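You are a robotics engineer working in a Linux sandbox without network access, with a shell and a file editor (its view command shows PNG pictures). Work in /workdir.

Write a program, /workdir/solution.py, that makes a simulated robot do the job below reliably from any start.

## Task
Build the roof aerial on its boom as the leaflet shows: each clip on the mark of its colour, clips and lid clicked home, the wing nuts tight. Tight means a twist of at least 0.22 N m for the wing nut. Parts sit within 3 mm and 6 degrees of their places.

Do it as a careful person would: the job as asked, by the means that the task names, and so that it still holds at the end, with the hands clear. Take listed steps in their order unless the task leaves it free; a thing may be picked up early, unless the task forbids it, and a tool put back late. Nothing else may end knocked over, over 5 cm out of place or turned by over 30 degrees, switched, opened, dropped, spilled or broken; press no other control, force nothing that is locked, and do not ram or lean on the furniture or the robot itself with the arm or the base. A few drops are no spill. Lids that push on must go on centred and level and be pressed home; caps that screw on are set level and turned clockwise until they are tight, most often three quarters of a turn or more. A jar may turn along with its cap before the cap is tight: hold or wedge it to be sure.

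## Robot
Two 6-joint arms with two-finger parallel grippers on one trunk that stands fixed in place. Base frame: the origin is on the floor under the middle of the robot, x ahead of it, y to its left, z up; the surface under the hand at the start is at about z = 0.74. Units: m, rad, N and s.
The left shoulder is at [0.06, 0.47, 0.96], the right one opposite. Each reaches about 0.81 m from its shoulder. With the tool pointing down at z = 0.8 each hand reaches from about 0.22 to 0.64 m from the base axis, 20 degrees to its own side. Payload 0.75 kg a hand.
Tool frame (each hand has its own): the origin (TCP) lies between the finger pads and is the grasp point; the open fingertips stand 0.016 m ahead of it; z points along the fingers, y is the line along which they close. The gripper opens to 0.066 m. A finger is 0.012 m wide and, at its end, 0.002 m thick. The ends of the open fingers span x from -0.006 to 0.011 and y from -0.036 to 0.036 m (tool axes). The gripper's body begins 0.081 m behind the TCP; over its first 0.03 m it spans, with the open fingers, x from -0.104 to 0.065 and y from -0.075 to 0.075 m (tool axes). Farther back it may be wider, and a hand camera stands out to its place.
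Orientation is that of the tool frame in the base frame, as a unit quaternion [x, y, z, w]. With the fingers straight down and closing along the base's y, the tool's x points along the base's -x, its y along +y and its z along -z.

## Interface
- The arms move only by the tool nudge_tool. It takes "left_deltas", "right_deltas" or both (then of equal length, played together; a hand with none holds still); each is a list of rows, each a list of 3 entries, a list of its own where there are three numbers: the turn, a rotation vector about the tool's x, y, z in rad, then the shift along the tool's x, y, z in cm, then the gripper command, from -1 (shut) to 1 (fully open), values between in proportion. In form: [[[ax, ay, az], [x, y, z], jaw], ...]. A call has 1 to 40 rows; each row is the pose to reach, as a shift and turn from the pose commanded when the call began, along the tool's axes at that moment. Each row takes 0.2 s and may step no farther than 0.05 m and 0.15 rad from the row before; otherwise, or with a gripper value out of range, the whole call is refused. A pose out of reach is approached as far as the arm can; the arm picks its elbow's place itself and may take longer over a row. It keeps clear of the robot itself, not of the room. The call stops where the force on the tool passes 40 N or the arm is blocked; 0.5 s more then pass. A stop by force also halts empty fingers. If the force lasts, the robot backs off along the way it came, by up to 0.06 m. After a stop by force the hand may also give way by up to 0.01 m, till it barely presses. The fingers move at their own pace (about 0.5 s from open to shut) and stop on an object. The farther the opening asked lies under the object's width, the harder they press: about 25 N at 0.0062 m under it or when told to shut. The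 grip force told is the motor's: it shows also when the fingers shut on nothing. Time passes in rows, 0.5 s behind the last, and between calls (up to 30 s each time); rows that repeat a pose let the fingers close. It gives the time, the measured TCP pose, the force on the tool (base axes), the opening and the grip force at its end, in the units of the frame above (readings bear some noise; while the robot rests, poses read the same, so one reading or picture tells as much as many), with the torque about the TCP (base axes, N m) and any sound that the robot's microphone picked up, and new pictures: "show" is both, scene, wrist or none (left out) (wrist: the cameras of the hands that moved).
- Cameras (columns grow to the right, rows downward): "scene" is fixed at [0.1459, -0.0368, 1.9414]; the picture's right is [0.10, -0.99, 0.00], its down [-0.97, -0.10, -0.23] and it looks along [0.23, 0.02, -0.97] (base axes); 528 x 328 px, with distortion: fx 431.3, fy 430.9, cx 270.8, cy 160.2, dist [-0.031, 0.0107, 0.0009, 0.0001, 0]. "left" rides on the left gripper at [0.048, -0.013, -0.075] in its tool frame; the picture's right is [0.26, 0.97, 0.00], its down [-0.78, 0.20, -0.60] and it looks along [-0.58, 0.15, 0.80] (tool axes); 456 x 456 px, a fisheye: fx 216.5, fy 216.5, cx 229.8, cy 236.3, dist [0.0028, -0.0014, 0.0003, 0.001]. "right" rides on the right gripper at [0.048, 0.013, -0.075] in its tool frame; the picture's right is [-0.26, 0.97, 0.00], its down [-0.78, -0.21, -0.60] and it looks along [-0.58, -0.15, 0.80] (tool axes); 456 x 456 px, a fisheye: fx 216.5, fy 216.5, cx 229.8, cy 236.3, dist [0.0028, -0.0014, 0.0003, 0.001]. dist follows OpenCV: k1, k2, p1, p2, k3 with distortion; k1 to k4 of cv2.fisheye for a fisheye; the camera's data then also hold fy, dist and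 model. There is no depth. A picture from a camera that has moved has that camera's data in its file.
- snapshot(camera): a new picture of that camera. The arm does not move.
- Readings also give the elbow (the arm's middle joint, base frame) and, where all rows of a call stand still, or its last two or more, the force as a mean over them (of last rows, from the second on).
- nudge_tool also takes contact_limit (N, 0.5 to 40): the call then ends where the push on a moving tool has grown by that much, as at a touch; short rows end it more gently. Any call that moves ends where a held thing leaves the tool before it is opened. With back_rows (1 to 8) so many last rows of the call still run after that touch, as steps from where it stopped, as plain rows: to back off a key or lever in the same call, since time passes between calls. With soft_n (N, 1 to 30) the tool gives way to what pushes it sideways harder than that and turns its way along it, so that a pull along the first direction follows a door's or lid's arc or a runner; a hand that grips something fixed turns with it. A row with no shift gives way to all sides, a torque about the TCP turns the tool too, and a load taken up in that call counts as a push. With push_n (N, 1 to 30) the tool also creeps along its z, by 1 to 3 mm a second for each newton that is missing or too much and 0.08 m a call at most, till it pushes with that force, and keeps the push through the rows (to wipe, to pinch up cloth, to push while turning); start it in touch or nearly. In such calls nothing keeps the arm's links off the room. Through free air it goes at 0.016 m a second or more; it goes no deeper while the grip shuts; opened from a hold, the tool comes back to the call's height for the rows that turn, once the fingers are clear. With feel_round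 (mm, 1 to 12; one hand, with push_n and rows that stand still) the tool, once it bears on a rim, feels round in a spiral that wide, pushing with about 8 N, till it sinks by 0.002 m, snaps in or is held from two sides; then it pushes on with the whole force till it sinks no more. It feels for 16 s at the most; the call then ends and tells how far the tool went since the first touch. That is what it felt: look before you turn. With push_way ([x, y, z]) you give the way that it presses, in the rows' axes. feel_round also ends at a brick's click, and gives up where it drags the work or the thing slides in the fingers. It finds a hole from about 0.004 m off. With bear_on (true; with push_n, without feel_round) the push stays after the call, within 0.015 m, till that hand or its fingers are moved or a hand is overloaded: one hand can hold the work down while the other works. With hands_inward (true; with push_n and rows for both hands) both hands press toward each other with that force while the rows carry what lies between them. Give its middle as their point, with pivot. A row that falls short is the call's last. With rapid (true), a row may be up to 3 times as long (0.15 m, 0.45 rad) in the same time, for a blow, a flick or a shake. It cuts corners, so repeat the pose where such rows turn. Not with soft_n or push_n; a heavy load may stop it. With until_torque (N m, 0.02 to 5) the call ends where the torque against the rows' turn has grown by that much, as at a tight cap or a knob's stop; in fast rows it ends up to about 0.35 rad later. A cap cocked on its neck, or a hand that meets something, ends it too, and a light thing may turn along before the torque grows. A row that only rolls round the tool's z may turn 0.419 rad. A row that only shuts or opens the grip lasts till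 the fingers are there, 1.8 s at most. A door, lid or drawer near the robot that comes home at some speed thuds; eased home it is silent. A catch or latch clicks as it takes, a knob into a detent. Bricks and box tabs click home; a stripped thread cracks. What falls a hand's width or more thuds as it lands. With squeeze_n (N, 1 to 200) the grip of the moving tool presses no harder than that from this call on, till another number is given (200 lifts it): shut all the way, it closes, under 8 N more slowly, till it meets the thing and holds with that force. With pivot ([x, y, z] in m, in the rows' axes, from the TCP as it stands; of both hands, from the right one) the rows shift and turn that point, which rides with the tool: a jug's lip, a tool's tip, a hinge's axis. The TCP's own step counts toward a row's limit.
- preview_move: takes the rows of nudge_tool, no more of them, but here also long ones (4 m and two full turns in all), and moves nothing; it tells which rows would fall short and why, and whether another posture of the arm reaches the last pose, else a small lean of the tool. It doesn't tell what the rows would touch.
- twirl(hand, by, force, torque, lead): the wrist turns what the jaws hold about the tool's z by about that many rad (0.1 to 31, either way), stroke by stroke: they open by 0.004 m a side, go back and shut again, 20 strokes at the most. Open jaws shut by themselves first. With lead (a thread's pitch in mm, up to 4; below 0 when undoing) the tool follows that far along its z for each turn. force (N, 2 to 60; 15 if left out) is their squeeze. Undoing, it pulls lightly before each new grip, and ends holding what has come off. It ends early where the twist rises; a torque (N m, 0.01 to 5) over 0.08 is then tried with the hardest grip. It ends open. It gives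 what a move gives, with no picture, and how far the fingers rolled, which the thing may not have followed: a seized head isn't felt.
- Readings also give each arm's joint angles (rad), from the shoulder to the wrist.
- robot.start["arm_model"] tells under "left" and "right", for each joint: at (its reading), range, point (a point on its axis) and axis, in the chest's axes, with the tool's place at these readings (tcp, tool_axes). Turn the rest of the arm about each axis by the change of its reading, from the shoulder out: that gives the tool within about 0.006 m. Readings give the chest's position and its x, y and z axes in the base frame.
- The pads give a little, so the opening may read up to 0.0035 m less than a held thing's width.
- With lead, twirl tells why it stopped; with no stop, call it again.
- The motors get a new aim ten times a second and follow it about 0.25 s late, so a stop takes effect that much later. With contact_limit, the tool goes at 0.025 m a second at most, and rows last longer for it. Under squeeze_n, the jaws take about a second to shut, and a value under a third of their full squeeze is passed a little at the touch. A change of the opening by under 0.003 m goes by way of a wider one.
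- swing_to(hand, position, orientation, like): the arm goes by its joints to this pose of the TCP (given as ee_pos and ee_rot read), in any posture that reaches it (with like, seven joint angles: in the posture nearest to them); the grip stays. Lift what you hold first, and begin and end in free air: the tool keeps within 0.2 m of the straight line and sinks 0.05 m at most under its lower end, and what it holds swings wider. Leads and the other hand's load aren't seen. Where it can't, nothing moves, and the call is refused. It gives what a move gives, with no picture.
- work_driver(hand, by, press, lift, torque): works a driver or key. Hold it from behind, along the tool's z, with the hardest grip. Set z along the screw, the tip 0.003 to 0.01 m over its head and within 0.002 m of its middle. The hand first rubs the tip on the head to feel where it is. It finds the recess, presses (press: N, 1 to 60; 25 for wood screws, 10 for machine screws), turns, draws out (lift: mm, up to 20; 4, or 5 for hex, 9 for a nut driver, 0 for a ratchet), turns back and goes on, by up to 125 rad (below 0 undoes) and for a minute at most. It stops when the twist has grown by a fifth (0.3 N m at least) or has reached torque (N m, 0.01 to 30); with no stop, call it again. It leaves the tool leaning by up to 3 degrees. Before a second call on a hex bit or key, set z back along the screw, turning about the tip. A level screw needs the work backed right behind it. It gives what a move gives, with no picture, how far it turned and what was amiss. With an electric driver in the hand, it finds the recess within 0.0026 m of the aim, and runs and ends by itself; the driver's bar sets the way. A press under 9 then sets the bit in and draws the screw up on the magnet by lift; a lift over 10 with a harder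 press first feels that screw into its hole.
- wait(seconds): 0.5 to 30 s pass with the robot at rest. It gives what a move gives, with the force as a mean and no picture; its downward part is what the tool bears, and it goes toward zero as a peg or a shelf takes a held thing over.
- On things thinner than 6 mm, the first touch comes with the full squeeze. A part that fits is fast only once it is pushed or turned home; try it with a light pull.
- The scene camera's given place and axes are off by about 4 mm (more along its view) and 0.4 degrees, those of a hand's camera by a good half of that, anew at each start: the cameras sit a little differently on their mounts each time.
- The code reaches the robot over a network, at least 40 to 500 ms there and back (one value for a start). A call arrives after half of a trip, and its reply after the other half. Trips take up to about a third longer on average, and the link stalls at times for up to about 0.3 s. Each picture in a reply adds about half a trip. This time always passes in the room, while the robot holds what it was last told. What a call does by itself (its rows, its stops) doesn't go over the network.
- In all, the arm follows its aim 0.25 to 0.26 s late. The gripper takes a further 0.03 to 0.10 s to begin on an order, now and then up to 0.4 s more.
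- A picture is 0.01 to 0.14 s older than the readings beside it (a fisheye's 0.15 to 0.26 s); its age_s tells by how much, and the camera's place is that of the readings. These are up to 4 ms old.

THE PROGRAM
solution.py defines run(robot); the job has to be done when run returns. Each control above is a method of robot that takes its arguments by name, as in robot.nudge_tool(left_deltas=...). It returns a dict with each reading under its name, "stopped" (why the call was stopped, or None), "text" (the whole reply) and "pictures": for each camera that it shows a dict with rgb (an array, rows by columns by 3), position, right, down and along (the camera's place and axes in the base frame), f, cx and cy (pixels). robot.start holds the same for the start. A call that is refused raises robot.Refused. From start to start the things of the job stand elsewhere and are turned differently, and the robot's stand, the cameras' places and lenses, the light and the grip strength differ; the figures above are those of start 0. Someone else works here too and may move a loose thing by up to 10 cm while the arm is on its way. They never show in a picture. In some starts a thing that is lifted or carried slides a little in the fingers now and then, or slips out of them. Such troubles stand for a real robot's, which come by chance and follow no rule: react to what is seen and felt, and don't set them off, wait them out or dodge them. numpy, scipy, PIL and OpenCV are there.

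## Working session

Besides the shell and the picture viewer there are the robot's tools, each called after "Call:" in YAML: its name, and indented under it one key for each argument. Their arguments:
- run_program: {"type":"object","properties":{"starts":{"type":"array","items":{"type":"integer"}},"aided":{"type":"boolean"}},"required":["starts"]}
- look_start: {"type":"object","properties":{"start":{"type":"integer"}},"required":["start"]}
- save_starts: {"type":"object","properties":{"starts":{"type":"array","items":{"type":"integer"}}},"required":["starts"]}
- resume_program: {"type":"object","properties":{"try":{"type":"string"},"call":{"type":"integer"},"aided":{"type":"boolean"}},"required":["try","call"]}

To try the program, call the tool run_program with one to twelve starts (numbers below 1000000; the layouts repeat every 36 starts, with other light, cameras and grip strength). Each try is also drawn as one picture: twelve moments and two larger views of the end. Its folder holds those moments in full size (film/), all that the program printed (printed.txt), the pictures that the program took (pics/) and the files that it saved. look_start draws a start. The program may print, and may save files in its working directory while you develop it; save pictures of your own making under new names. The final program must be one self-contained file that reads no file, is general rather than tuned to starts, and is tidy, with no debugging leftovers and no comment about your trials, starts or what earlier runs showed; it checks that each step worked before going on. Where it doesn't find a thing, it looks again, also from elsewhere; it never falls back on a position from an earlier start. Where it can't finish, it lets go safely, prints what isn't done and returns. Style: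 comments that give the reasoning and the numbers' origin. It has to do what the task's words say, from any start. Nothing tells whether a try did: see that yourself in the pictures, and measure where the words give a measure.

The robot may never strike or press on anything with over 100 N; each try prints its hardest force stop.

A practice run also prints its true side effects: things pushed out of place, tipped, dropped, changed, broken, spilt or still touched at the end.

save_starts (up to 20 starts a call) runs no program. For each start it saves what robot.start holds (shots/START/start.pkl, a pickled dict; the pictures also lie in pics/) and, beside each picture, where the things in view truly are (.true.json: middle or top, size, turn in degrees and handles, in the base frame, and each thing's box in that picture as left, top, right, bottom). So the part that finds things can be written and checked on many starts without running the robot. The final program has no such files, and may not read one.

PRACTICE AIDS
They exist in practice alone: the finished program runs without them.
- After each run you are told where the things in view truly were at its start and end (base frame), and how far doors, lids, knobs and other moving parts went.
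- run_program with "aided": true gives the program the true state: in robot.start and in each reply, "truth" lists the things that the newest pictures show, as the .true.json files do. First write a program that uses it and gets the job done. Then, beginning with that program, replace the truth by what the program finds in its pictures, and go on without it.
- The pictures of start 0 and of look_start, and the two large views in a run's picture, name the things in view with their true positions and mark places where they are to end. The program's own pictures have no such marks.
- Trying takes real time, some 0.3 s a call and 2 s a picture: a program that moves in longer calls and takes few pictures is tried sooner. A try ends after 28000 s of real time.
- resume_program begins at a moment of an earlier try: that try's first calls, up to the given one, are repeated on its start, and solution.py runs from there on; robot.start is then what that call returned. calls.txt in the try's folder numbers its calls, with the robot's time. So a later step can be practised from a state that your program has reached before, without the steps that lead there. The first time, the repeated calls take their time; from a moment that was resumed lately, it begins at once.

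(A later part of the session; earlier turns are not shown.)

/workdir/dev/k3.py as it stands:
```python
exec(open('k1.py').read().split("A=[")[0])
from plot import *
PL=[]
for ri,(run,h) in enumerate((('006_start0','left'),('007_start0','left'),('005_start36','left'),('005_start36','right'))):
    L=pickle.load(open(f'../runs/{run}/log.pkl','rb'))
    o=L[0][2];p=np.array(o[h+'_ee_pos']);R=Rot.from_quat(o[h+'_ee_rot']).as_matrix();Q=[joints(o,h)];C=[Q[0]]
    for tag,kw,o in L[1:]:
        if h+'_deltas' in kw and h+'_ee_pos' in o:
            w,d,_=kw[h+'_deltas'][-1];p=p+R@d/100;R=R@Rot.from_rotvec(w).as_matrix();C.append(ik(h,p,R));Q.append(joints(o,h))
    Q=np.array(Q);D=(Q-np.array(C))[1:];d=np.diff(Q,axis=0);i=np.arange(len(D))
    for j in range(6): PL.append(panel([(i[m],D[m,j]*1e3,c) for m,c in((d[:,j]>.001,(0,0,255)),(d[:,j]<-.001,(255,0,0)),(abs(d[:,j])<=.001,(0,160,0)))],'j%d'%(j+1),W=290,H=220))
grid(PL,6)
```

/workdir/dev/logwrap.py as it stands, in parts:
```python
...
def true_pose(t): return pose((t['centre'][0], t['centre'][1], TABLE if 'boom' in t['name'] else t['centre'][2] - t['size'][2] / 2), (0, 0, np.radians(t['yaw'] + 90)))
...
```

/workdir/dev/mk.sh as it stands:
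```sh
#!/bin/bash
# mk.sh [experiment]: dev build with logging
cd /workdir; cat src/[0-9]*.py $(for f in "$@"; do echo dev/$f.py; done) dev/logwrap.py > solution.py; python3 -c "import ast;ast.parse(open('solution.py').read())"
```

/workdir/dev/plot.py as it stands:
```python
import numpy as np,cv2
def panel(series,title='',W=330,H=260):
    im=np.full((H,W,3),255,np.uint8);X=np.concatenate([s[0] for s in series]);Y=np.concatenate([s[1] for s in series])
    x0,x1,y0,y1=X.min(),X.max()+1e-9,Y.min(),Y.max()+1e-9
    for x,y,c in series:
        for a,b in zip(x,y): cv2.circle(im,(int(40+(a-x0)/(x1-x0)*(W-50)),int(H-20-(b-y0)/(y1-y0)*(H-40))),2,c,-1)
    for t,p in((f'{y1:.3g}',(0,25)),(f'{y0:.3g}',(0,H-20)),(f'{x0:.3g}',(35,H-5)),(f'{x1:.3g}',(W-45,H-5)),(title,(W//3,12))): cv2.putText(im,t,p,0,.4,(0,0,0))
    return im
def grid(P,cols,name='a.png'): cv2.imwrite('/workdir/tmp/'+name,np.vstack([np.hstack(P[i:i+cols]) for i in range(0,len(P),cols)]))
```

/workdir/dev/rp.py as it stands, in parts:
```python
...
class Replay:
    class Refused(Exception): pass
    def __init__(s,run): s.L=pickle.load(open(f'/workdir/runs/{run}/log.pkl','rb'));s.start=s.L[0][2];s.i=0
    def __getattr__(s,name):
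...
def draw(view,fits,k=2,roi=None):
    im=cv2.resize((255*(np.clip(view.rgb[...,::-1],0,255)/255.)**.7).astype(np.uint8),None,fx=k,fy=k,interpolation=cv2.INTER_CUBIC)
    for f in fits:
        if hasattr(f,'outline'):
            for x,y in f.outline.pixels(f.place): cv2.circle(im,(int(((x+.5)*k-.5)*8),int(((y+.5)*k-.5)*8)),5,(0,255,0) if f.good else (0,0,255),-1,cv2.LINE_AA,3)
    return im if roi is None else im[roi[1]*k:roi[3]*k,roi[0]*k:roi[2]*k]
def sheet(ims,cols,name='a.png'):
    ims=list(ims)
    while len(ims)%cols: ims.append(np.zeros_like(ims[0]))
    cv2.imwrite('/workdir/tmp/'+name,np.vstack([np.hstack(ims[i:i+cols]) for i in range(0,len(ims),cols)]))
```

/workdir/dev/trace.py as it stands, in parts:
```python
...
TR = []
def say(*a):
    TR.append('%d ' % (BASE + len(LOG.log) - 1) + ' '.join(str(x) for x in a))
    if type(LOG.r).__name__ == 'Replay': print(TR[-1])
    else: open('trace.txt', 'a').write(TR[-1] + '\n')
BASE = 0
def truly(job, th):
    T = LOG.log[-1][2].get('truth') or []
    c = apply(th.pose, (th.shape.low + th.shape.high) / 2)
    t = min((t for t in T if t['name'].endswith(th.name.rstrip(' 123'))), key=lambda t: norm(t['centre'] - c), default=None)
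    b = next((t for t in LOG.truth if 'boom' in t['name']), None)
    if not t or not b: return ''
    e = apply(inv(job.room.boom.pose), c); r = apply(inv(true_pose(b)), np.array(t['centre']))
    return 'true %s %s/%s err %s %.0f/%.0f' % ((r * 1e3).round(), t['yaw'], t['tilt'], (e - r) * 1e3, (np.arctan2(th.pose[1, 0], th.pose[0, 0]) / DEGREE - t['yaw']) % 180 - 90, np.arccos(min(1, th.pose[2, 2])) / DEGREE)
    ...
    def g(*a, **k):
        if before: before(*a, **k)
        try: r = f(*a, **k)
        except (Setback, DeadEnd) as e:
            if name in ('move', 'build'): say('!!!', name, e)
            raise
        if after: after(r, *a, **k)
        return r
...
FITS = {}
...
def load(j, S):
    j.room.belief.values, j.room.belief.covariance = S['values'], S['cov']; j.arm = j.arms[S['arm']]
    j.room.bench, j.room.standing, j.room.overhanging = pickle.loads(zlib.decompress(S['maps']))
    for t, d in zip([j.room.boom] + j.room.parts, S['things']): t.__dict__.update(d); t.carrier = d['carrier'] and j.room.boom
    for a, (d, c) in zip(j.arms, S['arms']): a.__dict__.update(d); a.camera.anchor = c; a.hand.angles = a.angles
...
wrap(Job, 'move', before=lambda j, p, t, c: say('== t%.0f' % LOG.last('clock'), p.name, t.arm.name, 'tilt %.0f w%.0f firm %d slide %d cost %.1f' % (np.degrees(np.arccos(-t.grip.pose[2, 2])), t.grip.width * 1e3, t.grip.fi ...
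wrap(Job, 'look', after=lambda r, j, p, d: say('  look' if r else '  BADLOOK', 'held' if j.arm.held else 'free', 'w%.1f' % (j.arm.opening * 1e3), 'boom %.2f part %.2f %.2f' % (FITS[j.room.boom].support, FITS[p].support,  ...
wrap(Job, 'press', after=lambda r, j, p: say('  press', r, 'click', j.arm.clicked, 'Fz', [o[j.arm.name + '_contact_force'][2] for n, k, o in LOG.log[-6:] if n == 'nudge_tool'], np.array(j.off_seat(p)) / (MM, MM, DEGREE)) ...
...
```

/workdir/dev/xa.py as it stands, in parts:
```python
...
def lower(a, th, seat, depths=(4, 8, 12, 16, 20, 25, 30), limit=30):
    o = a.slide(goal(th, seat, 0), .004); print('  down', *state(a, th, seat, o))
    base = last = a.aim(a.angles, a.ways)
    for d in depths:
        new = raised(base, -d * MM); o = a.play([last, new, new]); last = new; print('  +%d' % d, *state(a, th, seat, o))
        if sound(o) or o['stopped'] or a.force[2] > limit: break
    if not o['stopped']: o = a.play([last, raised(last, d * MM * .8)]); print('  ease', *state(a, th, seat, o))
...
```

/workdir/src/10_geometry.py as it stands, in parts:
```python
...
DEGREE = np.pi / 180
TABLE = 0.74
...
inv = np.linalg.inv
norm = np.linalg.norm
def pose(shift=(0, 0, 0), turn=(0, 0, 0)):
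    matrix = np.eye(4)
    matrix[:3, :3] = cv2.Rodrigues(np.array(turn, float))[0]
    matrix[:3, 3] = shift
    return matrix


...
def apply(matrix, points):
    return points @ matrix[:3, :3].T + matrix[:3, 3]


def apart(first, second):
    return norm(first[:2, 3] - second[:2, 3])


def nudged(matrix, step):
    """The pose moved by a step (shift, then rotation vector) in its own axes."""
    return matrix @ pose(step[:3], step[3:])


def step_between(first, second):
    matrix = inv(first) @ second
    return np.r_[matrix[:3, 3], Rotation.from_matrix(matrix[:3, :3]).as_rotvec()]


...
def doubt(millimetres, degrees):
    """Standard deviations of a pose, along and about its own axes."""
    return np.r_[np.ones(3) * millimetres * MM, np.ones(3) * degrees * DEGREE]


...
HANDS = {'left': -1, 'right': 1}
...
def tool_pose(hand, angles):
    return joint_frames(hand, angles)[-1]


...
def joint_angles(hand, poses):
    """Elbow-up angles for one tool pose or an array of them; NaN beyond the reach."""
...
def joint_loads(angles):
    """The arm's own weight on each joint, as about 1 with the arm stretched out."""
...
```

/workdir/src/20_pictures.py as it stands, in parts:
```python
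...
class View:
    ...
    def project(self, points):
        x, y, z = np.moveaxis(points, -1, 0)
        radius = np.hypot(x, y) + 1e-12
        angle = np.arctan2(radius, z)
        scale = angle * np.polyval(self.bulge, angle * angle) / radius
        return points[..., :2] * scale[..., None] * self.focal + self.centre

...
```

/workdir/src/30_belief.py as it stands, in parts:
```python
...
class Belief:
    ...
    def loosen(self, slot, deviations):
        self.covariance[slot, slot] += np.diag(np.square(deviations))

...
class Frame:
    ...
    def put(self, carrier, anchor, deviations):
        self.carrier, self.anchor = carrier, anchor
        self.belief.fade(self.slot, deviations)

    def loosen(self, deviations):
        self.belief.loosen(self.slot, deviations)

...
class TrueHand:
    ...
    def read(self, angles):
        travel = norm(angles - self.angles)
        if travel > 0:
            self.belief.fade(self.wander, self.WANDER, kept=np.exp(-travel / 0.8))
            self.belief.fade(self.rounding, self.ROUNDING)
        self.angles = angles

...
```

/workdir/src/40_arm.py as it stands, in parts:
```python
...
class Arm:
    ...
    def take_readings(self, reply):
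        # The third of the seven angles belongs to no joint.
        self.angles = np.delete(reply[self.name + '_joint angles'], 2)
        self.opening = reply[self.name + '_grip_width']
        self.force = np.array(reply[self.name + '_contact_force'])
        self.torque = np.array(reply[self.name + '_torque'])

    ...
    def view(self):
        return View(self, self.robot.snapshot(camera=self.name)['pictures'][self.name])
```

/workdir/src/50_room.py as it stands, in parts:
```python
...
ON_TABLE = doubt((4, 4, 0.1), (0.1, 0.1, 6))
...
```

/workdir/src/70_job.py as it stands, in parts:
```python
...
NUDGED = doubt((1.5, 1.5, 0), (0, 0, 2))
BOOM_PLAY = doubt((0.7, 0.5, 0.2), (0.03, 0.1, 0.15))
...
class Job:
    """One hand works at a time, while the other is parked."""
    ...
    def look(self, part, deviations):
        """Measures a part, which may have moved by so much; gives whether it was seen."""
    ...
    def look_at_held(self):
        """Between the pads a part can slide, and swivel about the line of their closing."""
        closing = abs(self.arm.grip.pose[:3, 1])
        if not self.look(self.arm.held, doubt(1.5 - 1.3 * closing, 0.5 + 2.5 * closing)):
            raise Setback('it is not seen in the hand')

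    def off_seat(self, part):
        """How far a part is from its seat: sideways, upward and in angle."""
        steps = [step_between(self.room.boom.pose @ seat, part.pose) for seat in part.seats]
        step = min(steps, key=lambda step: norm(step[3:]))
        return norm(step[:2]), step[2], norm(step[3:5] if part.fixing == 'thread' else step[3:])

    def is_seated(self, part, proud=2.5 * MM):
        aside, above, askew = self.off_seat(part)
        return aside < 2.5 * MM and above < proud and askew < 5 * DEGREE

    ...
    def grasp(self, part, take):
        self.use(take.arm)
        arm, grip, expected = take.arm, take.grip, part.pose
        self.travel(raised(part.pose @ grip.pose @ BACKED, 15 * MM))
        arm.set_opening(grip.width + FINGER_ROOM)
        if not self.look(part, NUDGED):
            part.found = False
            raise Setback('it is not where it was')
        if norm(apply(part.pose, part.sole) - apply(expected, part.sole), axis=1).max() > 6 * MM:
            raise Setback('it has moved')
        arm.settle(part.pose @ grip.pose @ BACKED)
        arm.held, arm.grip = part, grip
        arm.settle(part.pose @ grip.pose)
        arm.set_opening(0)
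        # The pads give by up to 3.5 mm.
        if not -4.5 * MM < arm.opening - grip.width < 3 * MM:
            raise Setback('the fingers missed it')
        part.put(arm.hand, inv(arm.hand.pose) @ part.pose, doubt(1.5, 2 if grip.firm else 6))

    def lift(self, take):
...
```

View /workdir/start0/pics/000_scene.png

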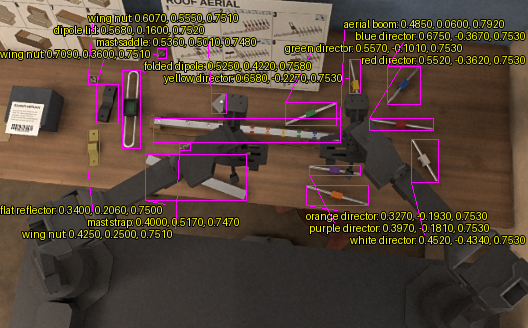

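```bash
cd /workdir && grep -n -B3 -A8 "left the tool" runs/021_start52/trace.txt | cut -c1-170 | head -50; grep -c . runs/021_start52/trace.txt; grep "==\|!!!\|\* " runs/021_start51/trace.txt | cut -c1-150
```

```text
87-358 == t619 dipole left tilt 0 w40 firm 1 slide 0 cost 0.0
88-362   look free w52.0 boom 0.00 part 0.92 0.52 true [-18. 436.  18.] -97.0/0 err [-1.4  1.4  1.2] -0/0 
89-373   look held w39.4 boom 0.00 part 0.92 0.47 true [-17. 437.  60.] -97.0/0 err [-1.   1.3  0.6] -0/0 
90:374   * None stopped in row 9 (left hand): the held thing left the tool; the commanded pose i
91:374 !!! move stopped in row 9 (left hand): the held thing left the tool; the commanded pose is now the measured one
92-384 find dipole False False
93-390 find dipole True [456. 443. 740.]
94-390 == t689 dipole left tilt 0 w40 firm 1 slide 0 cost 0.0
95-393   BADLOOK free w51.5 boom 0.00 part 0.36 0.12 true [ 17. 434.  20.] -105.0/90 err [ 1.3  6.  -1.8] -4/0 
96-393 !!! move it is not where it was
97-400 find dipole True [450.3 438.5 740. ]
98-400 == t710 dipole left tilt 0 w40 firm 1 slide 0 cost 0.0
99-403   BADLOOK free w51.5 boom 0.00 part 0.31 0.12 true [ 17. 434.  20.] -105.0/90 err [-5.1  1.1 -1.5] -4/0 
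141
35 == t63 red director right tilt 20 w16 firm 1 slide 0 cost 1.0
61   * snap 
67 == t143 orange director right tilt 0 w16 firm 1 slide 0 cost 0.5
84 == t178 orange director right tilt 0 w16 firm 1 slide 0 cost 0.5
113   * snap 
118 == t228 green director right tilt 0 w16 firm 1 slide 0 cost 0.6
139   * snap 
144 == t274 blue director right tilt 0 w16 firm 1 slide 0 cost 0.5
167   * snap 
172 == t321 purple director right tilt 0 w16 firm 1 slide 4 cost 0.9
197   * snap 
202 == t370 white director right tilt 15 w8 firm 0 slide 0 cost 2.2
224 == t411 white director right tilt 0 w16 firm 1 slide 0 cost 0.5
245 == t444 white director right tilt 0 w16 firm 1 slide 0 cost 0.5
265 == t476 white director right tilt 0 w16 firm 1 slide 0 cost 0.5
288 !!! move it is not seen in the hand
295 == t524 white director right tilt 0 w16 firm 1 slide 0 cost 0.5
315 == t556 white director right tilt 0 w16 firm 1 slide 0 cost 0.5
338   * snap 
343 == t598 lid right tilt 10 w50 firm 1 slide 6 cost 2.1
363 == t638 yellow director right tilt 0 w16 firm 1 slide 0 cost 0.6
426 !!! move out of reach
434 == t744 yellow director right tilt 0 w16 firm 1 slide 0 cost 0.5
450   * snap 
455 == t777 dipole left tilt 0 w40 firm 1 slide 0 cost 0.0
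476   * snap 
481 == t826 lid left tilt 0 w40 firm 1 slide 0 cost 0.6
507   * snap 
512 == t878 saddle left tilt 0 w32 firm 1 slide 0 cost 0.5
540 == t927 wing nut 1 left tilt 0 w15 firm 1 slide 0 cost 1.6
563 == t967 reflector left tilt 0 w26 firm 1 slide 0 cost 0.5
584 == t1000 reflector left tilt 0 w26 firm 1 slide 0 cost 0.5
664 == t1112 strap left tilt 10 w26 firm 1 slide 0 cost 0.7
697 == t1168 wing nut 1 left tilt 0 w15 firm 1 slide 0 cost 0.5
721 !!! move it is not seen in the hand
728 == t1222 wing nut 1 left tilt 0 w15 firm 1 slide 0 cost 0.5
749 == t1255 wing nut 1 left tilt 0 w15 firm 1 slide 0 cost 0.5
770 == t1288 wing nut 1 left tilt 0 w15 firm 1 slide 0 cost 0.5
783 !!! move it is not seen in the hand
791 == t1325 wing nut 1 left tilt 0 w15 firm 1 slide 0 cost 0.5
906   * None stopped in row 7 (left hand): the torque grew by the amount asked; the commanded
914 !!! move it does not sit right
921 == t1549 wing nut 2 left tilt 20 w15 firm 0 slide 0 cost 1.8
937 !!! move it is not seen in the hand
939 !!! build it is not seen in the hand
```

```bash
cd /workdir && python3 - <<'E'
import pickle
L=pickle.load(open('runs/021_start37/log.pkl','rb'))
for i in list(range(365,373))+list(range(494,500)):
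    n,k,o=L[i]
    print(i,n,len(k.get('left_deltas',[])),o.get('clock'),o.get('left_grip_width'),o.get('left_finger_force'),o.get('heard'),o.get('stopped'),o.get('left_ee_pos'))
print(L[368][2]['text'])
print(L[368][2].keys())
L=pickle.load(open('runs/021_start52/log.pkl','rb'))
for i,(n,k,o) in enumerate(L):
    if o.get('stopped') or o.get('heard'): print(i,o.get('clock'),o.get('heard'),o.get('stopped'),o.get('left_grip_width'),o.get('left_ee_pos'))
E
```

```text
365 nudge_tool 3 641.0 0.0521 0.0 None None [0.4319, 0.4174, 0.7767]
366 nudge_tool 3 642.2 0.0521 0.1 None None [0.4323, 0.4172, 0.7777]
367 nudge_tool 4 643.8 0.0393 33.0 None None [0.4329, 0.4171, 0.7783]
368 nudge_tool 5 645.5 0.0 23.8 None None [0.4313, 0.4173, 0.8171]
369 snapshot 0 None None None None None None
370 nudge_tool 16 648.8 0.0 24.4 None stopped in row 1 (left hand): the held thing left the tool; the commanded pose is now the measured one [0.4333, 0.417, 0.8201]
371 nudge_tool 4 650.6 0.0518 0.1 None None [0.4342, 0.4167, 0.82]
372 nudge_tool 4 652.0 0.0518 0.0 None None [0.4309, 0.4169, 0.8348]
494 nudge_tool 3 838.6 0.0376 0.1 None None [0.5099, 0.5277, 0.7617]
495 nudge_tool 4 840.2 0.0251 33.2 None None [0.5099, 0.5277, 0.7621]
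496 nudge_tool 5 841.8 0.0 25.6 None None [0.5105, 0.5274, 0.8019]
497 snapshot 0 None None None None None None
498 nudge_tool 16 844.3 0.0 25.2 None stopped in row 1 (left hand): the held thing left the tool; the commanded pose is now the measured one [0.5142, 0.5279, 0.811]
499 nudge_tool 4 846.0 0.038 0.1 None None [0.5143, 0.5274, 0.8101]
clock: 645.5
left_ee_pos: [0.4313, 0.4173, 0.8171]
left_ee_rot: [-0.036, 0.999, -0.02, -0.003]
left_contact_force: [0.5, 0.5, -3.5]
left_torque: [-0.03, -0.09, 0.03]
left_grip_width: 0.0
left_finger_force: 23.8
left_joint angles: [0.119, 0.342, 0.0, 1.986, 0.056, 0.813, 0.152]
left_elbow: [0.216, 0.451, 1.2231]
right_ee_pos: [0.2935, -0.4455, 0.9947]
right_ee_rot: [-0.031, 0.999, -0.004, -0.014]
right_contact_force: [1.1, 0.7, -0.6]
right_torque: [-0.04, 0.09, -0.03]
right_grip_width: 0.0277
right_finger_force: 0.1
right_joint angles: [0.108, -0.367, 0.0, 2.164, -0.005, 1.374, 0.047]
right_elbow: [0.0079, -0.4761, 1.2609]
left joints allow a turn about the tool's z of: [3.142, -2.793]
chest position: [0.0001, -0.0001, 0.9599]
chest axes: [[1.0, 0.0, 0.0], [0.0, 1.0, 0.0], [0.0, 0.0, 1.0]]
stops so far: 1, the hardest at 40 N
dict_keys(['stopped', 'text', 'clock', 'left_ee_pos', 'left_ee_rot', 'left_contact_force', 'left_torque', 'left_grip_width', 'left_finger_force', 'left_joint angles', 'left_elbow', 'right_ee_pos', 'right_ee_rot', 'right_contact_force', 'right_torque', 'right_grip_width', 'right_finger_force', 'right_joint angles', 'right_elbow', "left joints allow a turn about the tool's z of", 'chest position', 'chest axes', 'stops so far', 'truth', 'pictures'])
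80 167.5 snap None 0.0659 [0.2976, 0.4397, 0.9999]
110 217.8 snap None 0.0659 [0.2976, 0.4397, 1.0]
155 292.6 snap None 0.0659 [0.2976, 0.4397, 1.0001]
183 339.8 snap None 0.0659 [0.2976, 0.4397, 1.0001]
274 481.1 snap None 0.0659 [0.2976, 0.4397, 1.0001]
300 522.6 snap None 0.0659 [0.2976, 0.4397, 1.0001]
353 613.5 snap None 0.0659 [0.2976, 0.4397, 1.0001]
374 653.6 None stopped in row 9 (left hand): the held thing left the tool; the commanded pose is now the measured one 0.0 [0.4917, 0.2956, 0.8575]
```

```bash
cd /workdir && dev/mk.sh trace && diff solution.py runs/021_start51/solution.py | head; sed -n '/^202 ==/,/^455 ==/p' runs/021_start51/trace.txt | cut -c1-150 | grep -v "look free"; sed -n '/^584 ==/,/^664 ==/p' runs/021_start51/trace.txt | cut -c1-150
```

```text
202 == t370 white director right tilt 15 w8 firm 0 slide 0 cost 2.2
216   look held w6.6 boom 0.98 part 0.89 0.44 true [119. -33.  55.] -13.0/0 err [-0.3 -0.2 -0.7] -0/4 
218   look held w6.6 boom 0.00 part 0.60 0.33 true [ 135. -281.   32.] -75.0/3 err [-4.6 -0.8 -0.7] -0/3 
224 == t411 white director right tilt 0 w16 firm 1 slide 0 cost 0.5
236   look held w14.8 boom 0.00 part 0.66 0.35 true [ 143. -279.   57.] -74.0/1 err [-1.2  0.1 -1.7] 0/2 
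238   look held w14.8 boom 0.00 part 0.71 0.34 true [ 138. -328.   39.] -75.0/0 err [-1.1  0.1 -1.4] 0/0 
245 == t444 white director right tilt 0 w16 firm 1 slide 0 cost 0.5
258   look held w14.8 boom 0.00 part 0.64 0.34 true [ 138. -328.   55.] -75.0/0 err [-1.4  0.4 -0.6] 0/1 
260   look held w14.8 boom 0.00 part 0.64 0.34 true [ 124. -346.   40.] -76.0/0 err [-1.4  0.7 -1.1] 1/0 
265 == t476 white director right tilt 0 w16 firm 1 slide 0 cost 0.5
279   look held w14.8 boom 0.00 part 0.65 0.36 true [ 125. -346.   55.] -76.0/0 err [-0.6  0.1 -0.9] 1/1 
281   look held w14.8 boom 0.96 part 0.69 0.30 true [  -1. -267.   81.] -91.0/0 err [-0.4  0.7 -1.3] -0/1 off [ 2.6 30.2  1.1]
286   look held w14.8 boom 0.99 part 0.64 0.20 true [   1. -263.   65.] -90.0/1 err [ 0.4 -1.  -1.1] -2/8 off [ 0.5 14.6  8.1]
288   BADLOOK held w14.8 boom 0.95 part 0.86 0.17 true [   0. -263.   65.] -88.0/7 err [ 0.4 -1.3 -1.1] -3/0 off [ 0.5 14.4  0.4]
288 !!! move it is not seen in the hand
290   look held w14.8 boom 0.00 part 0.58 0.30 true [  11. -345.   41.] -72.0/7 err [ 0.  -1.4 -1.2] -2/4 
295 == t524 white director right tilt 0 w16 firm 1 slide 0 cost 0.5
308   look held w14.8 boom 0.83 part 0.71 0.31 true [  13. -345.   54.] -73.0/0 err [ 0.2 -1.4 -0.6] -2/3 
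310   look held w14.8 boom 0.00 part 0.69 0.29 true [  10. -360.   40.] -73.0/3 err [-0.  -0.8 -1.3] -2/0 
315 == t556 white director right tilt 0 w16 firm 1 slide 0 cost 0.5
329   look held w14.8 boom 0.00 part 0.70 0.33 true [  11. -362.   54.] -73.0/0 err [-0.4 -0.4 -0.4] 0/1 
331   look held w14.8 boom 0.92 part 0.65 0.26 true [   1. -264.   80.] -91.0/0 err [-0.3 -0.2 -0.9] -0/1 off [ 1.  29.7  1.4]
336   look held w14.8 boom 0.82 part 0.66 0.31 true [   0. -264.   66.] -90.0/1 err [-0.2 -0.7 -0.7] -1/1 off [ 0.9 15.8  1. ]
338   * snap 
339   press True click True Fz [-1.0, 1.8, 6.8, 12.9, 11.9] [ 0.4 -1.6  0.2]
343 == t598 lid right tilt 10 w50 firm 1 slide 6 cost 2.1
356   look held w48.8 boom 0.91 part 0.92 0.42 true [-118.  -64.   56.] 62.0/1 err [-0.2  1.4 -0.7] -0/2 
358   look held w48.8 boom 0.95 part 0.91 0.44 true [-133.  -12.   38.] -29.0/1 err [-0.2 -0.2 -0.2] -1/0 
363 == t638 yellow director right tilt 0 w16 firm 1 slide 0 cost 0.6
373   look held w14.8 boom 0.00 part 0.68 0.20 true [  13. -468.   53.] -10.0/0 err [-1.5  0.6 -3.4] 0/4 
375   look held w14.8 boom 0.89 part 0.60 0.30 true [  0. -89.  83.] -91.0/3 err [ 3.6 -0.8 -4.9] 1/3 off [ 4.5 28.6  3.1]
380   look held w14.8 boom 0.91 part 0.62 0.28 true [ -3. -86.  71.] -91.0/6 err [ 2.9 -1.4 -5.7] 1/1 off [ 0.7 15.8  0.9]
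387   look held w14.8 boom 0.98 part 0.65 0.27 true [  1. -82.  54.] -91.0/6 err [ 3.6 -1.9 -6.5] 1/4 off [ 6.9 -2.   3.6]
387   press False click False Fz [7.7, 11.9, 18.2, 19.0, 8.7] [ 6.9 -2.   3.6]
389   look held w14.8 boom 0.96 part 0.60 0.29 true [ -2. -87.  66.] -92.0/7 err [ 4.6 -1.6 -6.9] 2/4 off [3.4 9.7 3.2]
394   look held w14.8 boom 0.91 part 0.62 0.29 true [ -4. -85.  73.] -92.0/10 err [ 4.  -2.  -7.4] 2/1 off [ 1.  16.1  0.6]
399   look held w14.8 boom 0.95 part 0.65 0.30 true [ -5. -88.  67.] -92.0/11 err [ 4.  -1.9 -8.2] 1/1 off [2.4 9.3 2. ]
402   look held w14.8 boom 0.92 part 0.58 0.30 true [ -5. -87.  71.] -92.0/9 err [ 4.  -1.4 -7.4] 1/1 off [ 1.2 14.1  0.8]
407   look held w14.8 boom 0.94 part 0.63 0.29 true [ -4. -86.  70.] -92.0/8 err [ 4.8 -1.5 -7.7] 2/1 off [ 1.  12.8  0.3]
414   look held w14.8 boom 0.95 part 0.71 0.31 true [ -1. -86.  55.] -92.0/2 err [ 4.8 -0.5 -9.3] 1/7 off [ 5.5 -3.7  6.2]
414   press False click False Fz [17.1, 15.9, 17.8, 5.3, 3.5] [ 5.5 -3.7  6.2]
416   look held w14.8 boom 0.88 part 0.62 0.35 true [ -2. -87.  74.] -93.0/2 err [ 4.5 -2.2 -7.8] 3/11 off [ 5.  16.9 10.3]
421   look held w14.8 boom 0.98 part 0.56 0.38 true [ -1. -85.  78.] -92.0/10 err [ 3.5 -1.3 -6.8] 2/5 off [ 3.9 21.7  3.9]
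426   look held w14.8 boom 0.99 part 0.59 0.40 true [ -6. -88.  65.] -93.0/14 err [ 3.9 -1.7 -7.5] 3/2 off [2.4 8.  1.7]
426 !!! move out of reach
428   look held w14.8 boom 0.81 part 0.80 0.34 true [  42. -329.   42.] -77.0/17 err [ 3.3 -1.7 -6.8] 2/1 
434 == t744 yellow director right tilt 0 w16 firm 1 slide 0 cost 0.5
443   look held w14.8 boom 0.83 part 0.80 0.26 true [  38. -330.   55.] -77.0/0 err [ 2.5 -1.  -4.7] -1/2 
445   look held w14.8 boom 0.93 part 0.70 0.33 true [ -3. -86.  82.] -90.0/2 err [ 1.  -0.3 -2.8] -1/2 off [ 3.1 29.7  2.6]
448   look held w14.8 boom 0.98 part 0.63 0.37 true [ -1. -88.  68.] -89.0/3 err [ 0.8  0.  -2.6] -2/1 off [ 0.4 15.9  1.5]
450   * snap 
451   press True click True Fz [-1.2, -1.7, 4.6, 8.4, 9.9] [ 0.8 -2.3  0.4]
455 == t777 dipole left tilt 0 w40 firm 1 slide 0 cost 0.0
584 == t1000 reflector left tilt 0 w26 firm 1 slide 0 cost 0.5
587   look free w37.8 boom 0.84 part 1.00 0.78 true [ -9. 342.  10.] -90.0/0 err [-1.4  1.   0.5] -0/0 
597   look held w25.7 boom 0.94 part 0.99 0.54 true [ -9. 343.  51.] -90.0/0 err [-0.4  1.3 -0.1] 0/1 
599   look held w25.7 boom 0.93 part 0.95 0.64 true [  0. 123.  82.] -90.0/1 err [-0.4  1.4  0.1] -0/1 off [ 2.5 35.6  0.5]
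604   look held w25.7 boom 0.97 part 0.95 0.64 true [  3. 119.  69.] -90.0/2 err [ 0.1  1.4 -0.5] -0/2 off [ 3.6 21.9  0.8]
609   look held w25.7 boom 0.95 part 0.99 0.66 true [ -2. 121.  65.] -90.0/0 err [0.3 1.5 0.1] -0/0 off [ 1.9 18.6  0.6]
614   look held w25.7 boom 0.91 part 0.95 0.65 true [  1. 121.  68.] -90.0/1 err [ 0.2  1.3 -0.1] -0/1 off [ 1.3 21.4  0.3]
619   look held w25.7 boom 0.85 part 0.97 0.65 true [ -1. 120.  67.] -90.0/1 err [ 0.   2.1 -0.1] -1/1 off [ 1.  20.4  0.3]
623   look held w25.7 boom 0.93 part 0.98 0.61 true [  6. 116.  63.] -90.0/11 err [-0.5  1.7 -0.4] -1/11 off [ 5.7 16.3 11.7]
623   press False click False Fz [-0.1, 15.9, 19.4, 14.0] [ 5.7 16.3 11.7]
625   look held w25.7 boom 0.94 part 0.97 0.59 true [  3. 119.  72.] -90.0/12 err [-0.5  1.9 -0. ] -1/12 off [ 1.  25.7 12.9]
630   look held w25.7 boom 0.95 part 0.98 0.57 true [  1. 122.  63.] -90.0/1 err [-0.6  1.3  0.1] 0/1 off [ 1.4 16.6  0.5]
635   look held w25.7 boom 0.96 part 0.96 0.57 true [  0. 119.  68.] -90.0/1 err [ 0.2  1.5 -0.2] -0/1 off [ 1.4 21.3  0.4]
640   look held w25.7 boom 0.96 part 0.97 0.57 true [  0. 120.  68.] -90.0/1 err [ 0.1  1.7 -0.1] 0/1 off [ 0.3 21.4  0.3]
644   look held w25.7 boom 0.92 part 0.95 0.58 true [  5. 115.  63.] -91.0/5 err [ 0.1  1.9 -0.8] -0/5 off [ 6.6 15.7  6.2]
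644   press False click False Fz [-3.9, 18.9, 21.3, 18.4] [ 6.6 15.7  6.2]
646   look held w25.7 boom 0.94 part 0.96 0.59 true [  1. 121.  68.] -90.0/7 err [-0.7  1.1 -0. ] -1/7 off [ 1.1 21.5  7.7]
651   look held w25.7 boom 0.93 part 0.99 0.55 true [  1. 119.  68.] -90.0/1 err [-0.1  1.8  0.1] -0/1 off [ 1.6 21.6  0.5]
654   look held w25.7 boom 0.96 part 0.98 0.54 true [  0. 119.  68.] -90.0/1 err [-0.2  1.9 -0.4] -1/1 off [ 1.  21.1  0.7]
656   look held w25.7 boom 0.95 part 0.98 0.56 true [  0. 121.  68.] -90.0/1 err [-0.1  1.6 -0.6] 0/1 off [ 0.6 20.9  0.3]
660   look held w25.7 boom 0.85 part 0.96 0.53 true [  1. 122.  48.] -90.0/1 err [-1.   0.7 -0.4] -0/1 off [0.7 1.1 0.2]
660   press True click False Fz [-3.0, 5.0, 9.2, 9.4] [0.7 1.1 0.2]
664   look free w37.8 boom 0.91 part 0.93 0.58 true [  0. 122.  46.] -90.0/0 err [-0.5  0.5  1. ] -1/1 off [0.7 0.5 0.8]
664 == t1112 strap left tilt 10 w26 firm 1 slide 0 cost 0.7
```

```bash
cd /workdir
cat > dev/j1.py <<'E'
from rp import *
def data(run):
    L=Replay(run).L;C={h:pose(L[0][2][h+'_ee_pos'],Rotation.from_quat(L[0][2][h+'_ee_rot']).as_rotvec()) for h in HANDS};D={h:[] for h in HANDS}
    for i,(n,k,o) in enumerate(L):
        if n!='nudge_tool':continue
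        for h in HANDS:
            if h+'_deltas' in k:
                R=k[h+'_deltas'];P=np.array([C[h]]+[C[h]@pose(np.array(r[1])/100,r[0]) for r in R]);C[h]=P[-1];q=np.delete(o[h+'_joint angles'],2)
                if o['stopped']:C[h]=tool_pose(h,q)
                D[h].append((i,joint_angles(h,P),q,o[h+'_contact_force'],bool(o['stopped'])))
    return D
if __name__=='__main__':
  D=data(sys.argv[1])[sys.argv[2]];a,b=map(int,sys.argv[3:5])
  for (i0,c0,q0,_,_),(i,c,q,f,s) in zip(D,D[1:]):
    if a<=i<=b:print(i,len(c)-1,'dcmd',((c[-1]-c[0])*1e3).round().astype(int),'dq',((q-q0)*1e3).round().astype(int),'q-c',((q-c[-1])*1e3).round().astype(int),'load %.2f'%joint_loads(q)[1],f)
E
cd dev; python3 j1.py 021_start51 left 598 643
```

```text
598 15 dcmd [ 425  307 -596    2  319  413] dq [ 423  272 -612   -3  333  417] q-c [ 1 -9 -8  4 11  2] load 0.99 [0.3, -0.1, 0.9]
600 4 dcmd [  0  25   8  11 -39 -11] dq [  0  25  10  10 -45 -12] q-c [ 1 -9 -6  3  6  1] load 1.00 [0.0, -0.4, 1.5]
601 3 dcmd [ 0  0  0 -7 11  8] dq [0 2 2 0 3 0] q-c [ 1 -7 -4 10 -2 -7] load 0.99 [1.1, -0.4, 0.0]
602 3 dcmd [  0 -45 -15  -2   1   3] dq [ 0 -6 -4 -5  5  9] q-c [ 1 32  7  7  2 -2] load 0.99 [0.2, 0.2, -4.1]
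603 3 dcmd [ 0 46  0  0 -9 -6] dq [  0   2  -1  -3 -14   0] q-c [  1 -12   7   5  -3   5] load 1.00 [-1.3, 1.1, 1.2]
605 3 dcmd [ 0  0 16 10 18 -4] dq [ 0  5  1  7 18 -7] q-c [ 1 -7 -9  2 -3  1] load 1.00 [0.0, -0.6, 0.4]
606 3 dcmd [  0 -46   0  -6 -12   6] dq [ 0 -1  2  0  2  0] q-c [ 1 38 -6  8 10 -5] load 0.99 [1.0, -1.1, -2.0]
607 2 dcmd [ 0 -3  0 -2 -9  3] dq [  0  -6   0  -6 -13   2] q-c [ 1 35 -6  4  6 -6] load 0.99 [4.6, -3.6, -1.0]
608 3 dcmd [ 0 45  0  7 10  0] dq [0 7 0 7 7 3] q-c [ 1 -3 -6  4  4 -3] load 1.00 [-2.6, 2.4, -0.6]
610 3 dcmd [ -1 -50   2   0 -14 -10] dq [  0 -12  -2   4 -10 -10] q-c [  2  34 -10   7   8  -3] load 0.99 [2.7, -2.9, -2.7]
611 3 dcmd [-2 50  3 -9 11 10] dq [ -2  11   2 -11   5   8] q-c [  2  -5 -11   5   2  -4] load 1.00 [0.5, -0.6, 1.3]
612 3 dcmd [  0 -46   0   8   0  -7] dq [ 0  0  0  9  5 -3] q-c [  2  42 -11   6   7   0] load 0.99 [1.6, -2.1, -1.9]
613 3 dcmd [  0  -2   0  -6 -11   0] dq [ 0 -4  0 -5 -7  0] q-c [  2  40 -11   7  11  -1] load 0.99 [1.7, -1.4, -2.2]
615 3 dcmd [0 0 2 9 0 0] dq [ 0 -2  0  7  0 -5] q-c [  2  38 -13   5  11  -5] load 0.99 [2.6, -2.3, -2.5]
616 3 dcmd [ 0 45  0 -6  0  7] dq [  0   0  11  -7 -10  12] q-c [ 2 -7 -2  4  1 -1] load 0.99 [0.1, -0.5, 0.0]
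617 3 dcmd [  0   1 -19   7  13  -9] dq [  0   0 -11   2  10   0] q-c [ 2 -8  6 -1 -2  8] load 0.99 [-4.5, 3.3, -0.1]
618 3 dcmd [ 0  1 15  1  0 -4] dq [  0   6  -2   7   7 -14] q-c [  2  -3 -11   5   5  -2] load 1.00 [-1.2, 1.3, -0.1]
620 8 dcmd [  0  34  11  -8 -56  11] dq [ -2   5   7  -6 -49   5] q-c [  0 -33 -15   7  12  -8] load 1.00 [-1.3, 2.2, 15.9]
621 2 dcmd [ 0  6  3  0 -9  1] dq [  0   2   2  -1 -10   4] q-c [  0 -37 -15   6  11  -4] load 1.00 [0.3, 1.0, 19.4]
622 2 dcmd [ 0 -5 -2  0  7 -1] dq [ 0  0  0  0 -2  0] q-c [  0 -32 -13   6   2  -4] load 1.00 [-1.6, 1.5, 14.0]
624 6 dcmd [  0 -75 -34   0  59   0] dq [  0  -6 -24  -2  63   1] q-c [ 0 37 -3  4  5 -2] load 1.00 [0.1, 0.3, -3.1]
626 4 dcmd [  75  -94  232 -219 -275  208] dq [  74  -96  218 -213 -265  205] q-c [ -1  35 -16  10  15  -6] load 0.94 [4.7, -4.5, -3.1]
627 3 dcmd [-8 -2  2 -6 -3  1] dq [ -4  -3   9  -5 -11   1] q-c [ 3 34 -9 10  7 -6] load 0.93 [4.0, -3.6, -2.4]
628 3 dcmd [  0   0 -17   0  12   0] dq [  0  -2 -11   0  11  -3] q-c [ 3 32 -3 10  6 -9] load 0.94 [-0.9, 0.2, -3.2]
629 3 dcmd [  0  45  17  -1 -11   3] dq [ -2   9  11  -4 -12  10] q-c [ 1 -5 -9  7  5 -2] load 0.94 [-0.6, 0.1, 0.9]
631 3 dcmd [  6 -51   0   9  11 -13] dq [  6 -12   1   7  12 -14] q-c [ 1 34 -8  5  7 -3] load 0.93 [2.4, -3.2, -3.0]
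632 3 dcmd [ -9  45 -16  -8 -16  11] dq [ -9   5  -5  -5 -16   6] q-c [ 2 -6  3  8  7 -8] load 0.94 [-4.0, 3.4, 0.6]
633 3 dcmd [  9 -44  17   7  14   0] dq [ 2 -9 11  4  2  0] q-c [-5 29 -3  5 -5 -8] load 0.93 [3.3, -3.0, -2.1]
634 3 dcmd [  1  45 -18  -6   2   0] dq [  7   9 -13  -6   9   1] q-c [ 1 -7  2  4  2 -6] load 0.93 [-2.3, 3.5, -0.3]
636 3 dcmd [ -9 -46  22   9 -16  -6] dq [-6 -5  7  7 -7 -3] q-c [  4  34 -14   3  11  -3] load 0.93 [4.5, -4.9, -3.0]
637 3 dcmd [ 6  0  0 -6  0  6] dq [ 0 -2  6 -3 -4  5] q-c [-2 32 -8  6  7 -4] load 0.93 [4.6, -4.2, -2.3]
638 3 dcmd [  1  43 -16   0   9  -6] dq [ 0  5 -4 -2  2 -5] q-c [-3 -7  4  4 -1 -3] load 0.93 [-3.9, 4.1, -0.1]
639 3 dcmd [  1 -43   0   6   0   6] dq [ 2 -2 -3  4  3  7] q-c [-1 34  1  3  2 -2] load 0.93 [0.4, -0.2, -3.9]
641 9 dcmd [ -6  79  30 -18 -64  12] dq [ -2   7  12 -13 -56   3] q-c [  3 -38 -16   7  10 -11] load 0.94 [-4.1, 1.4, 18.9]
642 2 dcmd [ 0  7  2 -3 -9  4] dq [ 0  2  0 -3 -8  6] q-c [  3 -44 -19   7  11 -10] load 0.94 [-3.8, 3.6, 21.3]
643 2 dcmd [ 0 -6 -2  3  7 -3] dq [ 0  0  2 -2 -2  0] q-c [  3 -38 -15   3   2  -6] load 0.94 [-1.1, 0.2, 18.4]
```

```bash
cd /workdir/dev && cat > j2.py <<'E'
from j1 import *
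for run in ('021_start51','021_start37'):
  for h in HANDS:
    D=data(run)[h];Z=[]
    for (i0,c0,q0,_,_),(i,c,q,f,s) in zip(D,D[1:]):
        if abs(c[-1]-c[0]).max()<1e-6:Z.append((q-q0)*1e3)
    Z=np.array(Z);print(run,h,len(Z),np.median(abs(Z),0),Z.std(0))
    if run.endswith('51') and h=='left':print(Z[:12].round())
E
python3 j2.py; grep -n "def " k1.py k2.py k3.py k4.py | head; ls ../runs/01[0-8]_start0/printed.txt | while read f; do echo $f; head -c 300 $f; echo; done; grep -l feel_round *.py
```

```text
021_start51 left 63 [0. 1. 1. 1. 2. 1.] [1.4 2.  3.  2.8 5.3 4.6]
[[  0.   4.  -7.  -6.   1.   2.]
 [ -1.  -2.   0.   0.   0.   4.]
 [  2.   4.   0.   0.   0.   0.]
 [  0.   0.   2.   0.   0.   0.]
 [  0.  -2.   0.  -2.   0.  -2.]
 [  0.   1.   0.   0.   0.   0.]
 [  0.  -2.   0.  -4.   0.   4.]
 [ -4.  -2.   2.  12.  -4. -12.]
 [  0.   0.   3.   2.  -6.   0.]
 [  0.   5.   2.   0.   0.   0.]
 [  0.  -2.   6.   0.  -2.   0.]
 [  0.   3.   0.   0.  -2.   0.]]
021_start51 right 45 [0. 2. 1. 0. 2. 0.] [1.4 2.3 1.9 4.7 3.4 4.2]
021_start37 left 40 [0.  1.  2.  1.5 2.  0. ] [1.5 1.7 2.6 3.  3.4 3.6]
021_start37 right 41 [0. 2. 1. 0. 2. 0.] [1.2 3.  3.1 4.9 4.2 5.1]
k1.py:9:def jac(h,q):
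k2.py:13:    def f(x,out=False):
k4.py:13:    def f(x,out=False):
../runs/010_start0/printed.txt
--- purple director pitch 0
20 over boom 1.00 part 0.76 0.56 true [ 397. -181.  753.] 178.0 0 est [ 397.  -181.   752.9] -182.3 0.0
miss [ 0.2 -1.5  0.5 -0.9 -2.7 -3.3]
31 held 14.9 boom 0.99 part 0.77 0.39 true [ 395. -181.  863.] 178.0 0 est [ 395.9 -181.2  862.5] -182.9 2.4
37 above boom 0.98 par
../runs/011_start0/printed.txt
calls 104 pics 3 cpu 0

../runs/012_start0/printed.txt
--- saddle pitch 0
15 over boom 0.00 part 0.79 0.62 true [536. 501. 748.] -5.0 0 est [535.7 501.  748. ] -4.8 0.0
miss [ 0.3 -0.2 -0.4  0.6 -1.8  3.4]
23 held 31.2 boom 0.68 part 0.93 0.61 true [536. 499. 857.] -5.0 0 est [535.9 498.6 857.7] -5.1 0.2
29 above boom 1.00 part 0.80 0.53 true [487. 281.
../runs/013_start0/printed.txt
{} None [0.4888, 0.3243, 0.8377] 0.323 [0.07, 0.03, 0.0] [-1.7, 0.6, 9.6] 0.0331 [0.486, 0.324, 0.824] 90.0 1
{'fingers rolled': 3.142, 'strokes': 3} None [0.4865, 0.3237, 0.8413] 0.342 [-0.01, -0.08, -0.03] [-4.2, 1.3, -0.8] 0.066 [0.485, 0.324, 0.823] -88.0 0
clock: 189.0
left_ee_pos: [0.4865, 0.3
../runs/014_start0/printed.txt
   None -2.531 [0.13, 0.18, 0.01] [-3.4, 1.2, 3.6] 0.0331 0.819 -72.0
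0   None -2.552 [0.13, 0.1, 0.0] [-3.9, 0.0, 4.0] 0.0331 0.819 -73.0
1   None -2.587 [0.15, 0.09, 0.02] [-3.7, 1.4, 3.0] 0.0331 0.819 -75.0
2   None -2.616 [0.12, 0.12, 0.05] [-3.0, 0.9, 3.0] 0.0331 0.819 -77.0
3   None -2.641 [0.
../runs/015_start0/printed.txt

stroke 3.3999999999999773 0.0331
17/0.06 19/0.08 16/0.06 23/0.07 22/0.04 22/0.06 21/0.04 22/0.07 24/0.02 24/0.05 21/0.06 19/0.05 23/0.04 26/0.05 20/0.03 22/0.03 21/0.02 15/0.04 22/0.06 21/0.06 17/0.03 21/0.05 21/0.05 18/0.08 
stroke 3.3999999999999773 0.0331
14/0.07 16/0.02 16/0.06 18/0.04 17/0.07 
../runs/016_start0/printed.txt
[0.311, 0.496, 0.0, 1.634, 0.049, 1.012, -2.531]

stroke 3.4 0.0029 [-0.07, -0.09, -0.01]
t 7.3 went 3.126 [-0.05, 0.12, 0.07] [-3.1, 1.7, 1.1] 0.0029 None None (0.819, 111.0)

stroke 3.4 0.0029 [-0.08, 0.15, 0.02]
t 7.3 went 3.125 [-0.1, -0.06, 0.07] [-5.6, 2.0, 0.3] 0.0029 None None (0.819, -70.0)
../runs/017_start0/printed.txt
[0.311, 0.496, 0.0, 1.634, 0.049, 1.012, -2.531]
 return robot.nudge_tool(left_deltas=[[[0, 0, a * (i + 1) / n], [0, 0, dz * (i + 1) / n], jaw] for i in range(n)], **k)
           ~~~~~~~~~~~~~~~~^^^^^^^^^^^^^^^^^^^^^^^^^^^^^^^^^^^^^^^^^^^^^^^^^^^^^^^^^^^^^^^^^^^^^^^^^^^^^^^^^^^^^^^^^^^^^^^
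  File "
../runs/018_start0/printed.txt
[0.311, 0.496, 0.0, 1.634, 0.049, 1.012, -2.531]
[0.4885, 0.3235, 0.8327]

stroke 3.4 0.0139 [0.06, 0.05, 0.01]
t 7.4 went 3.131 [0.03, 0.19, 0.04] [-2.9, 1.4, 3.6] 0.013 None None (0.819, 128.0)

stroke 3.5 0.013 [0.02, -0.02, 0.04]
t 7.3 went 3.129 [-0.06, 0.22, 0.04] [-1.8, 1.9, 2.5] 0.013 None N
```

```bash
cd /workdir/dev && cat > ev.py <<'E'
"""Re-runs the filter on a logged run, whatever the control flow was."""
from rp import *
import re,glob
class Stub:
    Refused=Exception
    def __init__(s,L):s.L=L;s.start=L[0][2];s.i=0
    def snapshot(s,**k):return s.L[s.i][2]
def rerun(run,on_look,first=0,last=10**9):
    L=Replay(run).L;R=Stub(L);job=Job(R);room=job.room;D=f'/workdir/runs/{run}/'
    N=sorted(int(f[len(D)+5:-3]) for f in glob.glob(D+'state*.pk'));S=lambda n:pickle.load(open(D+f'state{n}.pk','rb'))
    n0=max([N[0]]+[n for n in N if n<=first]);load(job,S(n0));E=collections.defaultdict(list)
    for l in open(D+'trace.txt'):E[int(l.split()[0])].append(l)
    B=None
    for i,(n,k,o) in enumerate(L[:last+1]):
        R.i=i
        if o.get('pictures'):B=next((t for t in o.get('truth',[]) if 'boom' in t['name']),B)
        if i<n0:continue
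        if n=='nudge_tool' and i>n0:
            h='left' if 'left_deltas' in k else 'right';arm=job.arm=job.arms[h=='right'];arm.take_readings(o);arm.hand.read(arm.angles);jaw=k[h+'_deltas'][-1][2]
            arm.clicked|='snap' in str(o.get('heard'))
            if jaw==-1 and not arm.held:
                rel=inv(part.pose)@arm.hand.pose;arm.grip=min(part.grips,key=lambda g:norm(step_between(g.pose,rel)*(1,1,1,.05,.05,.05))+g.cost*1e-5);arm.held=part;arm.clicked=False;job.note_held(part)
            if jaw>-1 and arm.held:
                arm.held=None
                if job.off_seat(part)[0]<.01:job.note_on_boom(part)
                else:part.put(None,pose((*part.pose[:2,3],TABLE),(0,0,np.arctan2(part.pose[1,0],part.pose[0,0]))),ON_TABLE/2)
        for l in E[i]:
            if ' == ' in l:
                part=next(p for p in room.parts if p.name in l);j2=Job.__new__(Job);s=S(i);d=s['things'][1+room.parts.index(part)];p=nudged(d['anchor'],s['values'][part.slot])
                if not d['carrier'] and apart(p,part.pose)>.01:part.put(None,p,ON_TABLE)
            elif ' press ' in l:room.boom.loosen(solution.BOOM_PLAY)
            elif ('look ' in l.lower()) and i>n0:
                if job.arm.held:
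                    if job.arm.opening<.002:continue
                    try:job.look_at_held()
                    except Setback:pass
                elif part.carrier:job.check_seat(part)
                else:job.look(part,NUDGED)
                c=apply(part.pose,(part.shape.low+part.shape.high)/2);t=min((t for t in o['truth'] if t['name'].endswith(part.name.rstrip(' 123'))),key=lambda t:norm(t['centre']-c),default=None)
                if t:
                    r=apply(inv(true_pose(B)),np.array(t['centre']))
                    e=np.r_[(apply(inv(room.boom.pose),c)-r)*1e3,(np.arctan2(part.pose[1,0],part.pose[0,0])/DEGREE-t['yaw'])%180-90,np.arccos(min(1,part.pose[2,2]))/DEGREE-t['tilt']]
                    on_look(i,job,part,e,t,B)
E
cd ..; python3 - <<'E'
import re
s=open('src/70_job.py').read()
s=s.replace("""        part.put(arm.hand, inv(arm.hand.pose) @ part.pose, doubt(1.5, 2 if grip.firm else 6))
""","""        self.note_held(part)

    def note_held(self, part):
        hand = self.arm.hand
        part.put(hand, inv(hand.pose) @ part.pose, doubt(1.5, 2 if self.arm.grip.firm else 6))

    def note_on_boom(self, part):
        boom = self.room.boom
        part.put(boom, inv(boom.pose) @ part.pose, doubt(1, (1, 1, 15 if part.fixing == 'thread' else 1)))

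    def check_seat(self, part):
        self.room.boom.loosen(BOOM_PLAY)
        part.found = self.look(part, doubt(1.5, 2))
        part.fitted = part.found and self.is_seated(part)
""")
open('src/70_job.py','w').write(s)
E
sed -i "s/^def say(\*a):/def say(*a):\n    if 'LOG' not in globals(): return/; s/^def truly(job, th):/def truly(job, th):\n    if 'LOG' not in globals(): return/" dev/trace.py; dev/mk.sh trace; cd dev; cat > v1.py <<'E'
from ev import *
I=[]
for a in sys.argv[1:]:
    run,n=a.split(':');n=int(n)
    def f(i,job,p,e,t,B):
        if i==n:
            F=solution.FITS[p];c=F.outline.view.project(apply(F.place,(p.shape.low+p.shape.high)/2)).astype(int);c=np.clip(c,75,381)
            I.append(draw(F.outline.view,[F],3,(c[0]-75,c[1]-75,c[0]+75,c[1]+75)));print(a,e,'%.2f %.2f'%(F.support,F.contrast))
    rerun(run.replace('_','_start'),f,n-1,n)
sheet(I,3)
E
python3 v1.py 021_51:373 021_51:380 021_51:286 021_37:585 021_37:156 021_51:914
```

```text
021_51:373 [-1.5  0.6 -3.4  0.4  3.8] 0.68 0.20
021_51:380 [ 2.9 -1.4 -5.7  0.9 -4.8] 0.62 0.28
021_51:286 [ 0.4 -1.  -1.1 -1.9  6.7] 0.64 0.20Traceback (most recent call last):
  File "/workdir/dev/v1.py", line 9, in <module>
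    rerun(run.replace('_','_start'),f,n-1,n)
    ~~~~~^^^^^^^^^^^^^^^^^^^^^^^^^^^^^^^^^^^
  File "/workdir/dev/ev.py", line 43, in rerun
    on_look(i,job,part,e,t,B)
    ~~~~~~~^^^^^^^^^^^^^^^^^^
  File "/workdir/dev/v1.py", line 7, in f
    F=solution.FITS[p];c=F.outline.view.project(apply(F.place,(p.shape.low+p.shape.high)/2)).astype(int);c=np.clip(c,75,381)
                         ^^^^^^^^^
AttributeError: 'Fit' object has no attribute 'outline'
```

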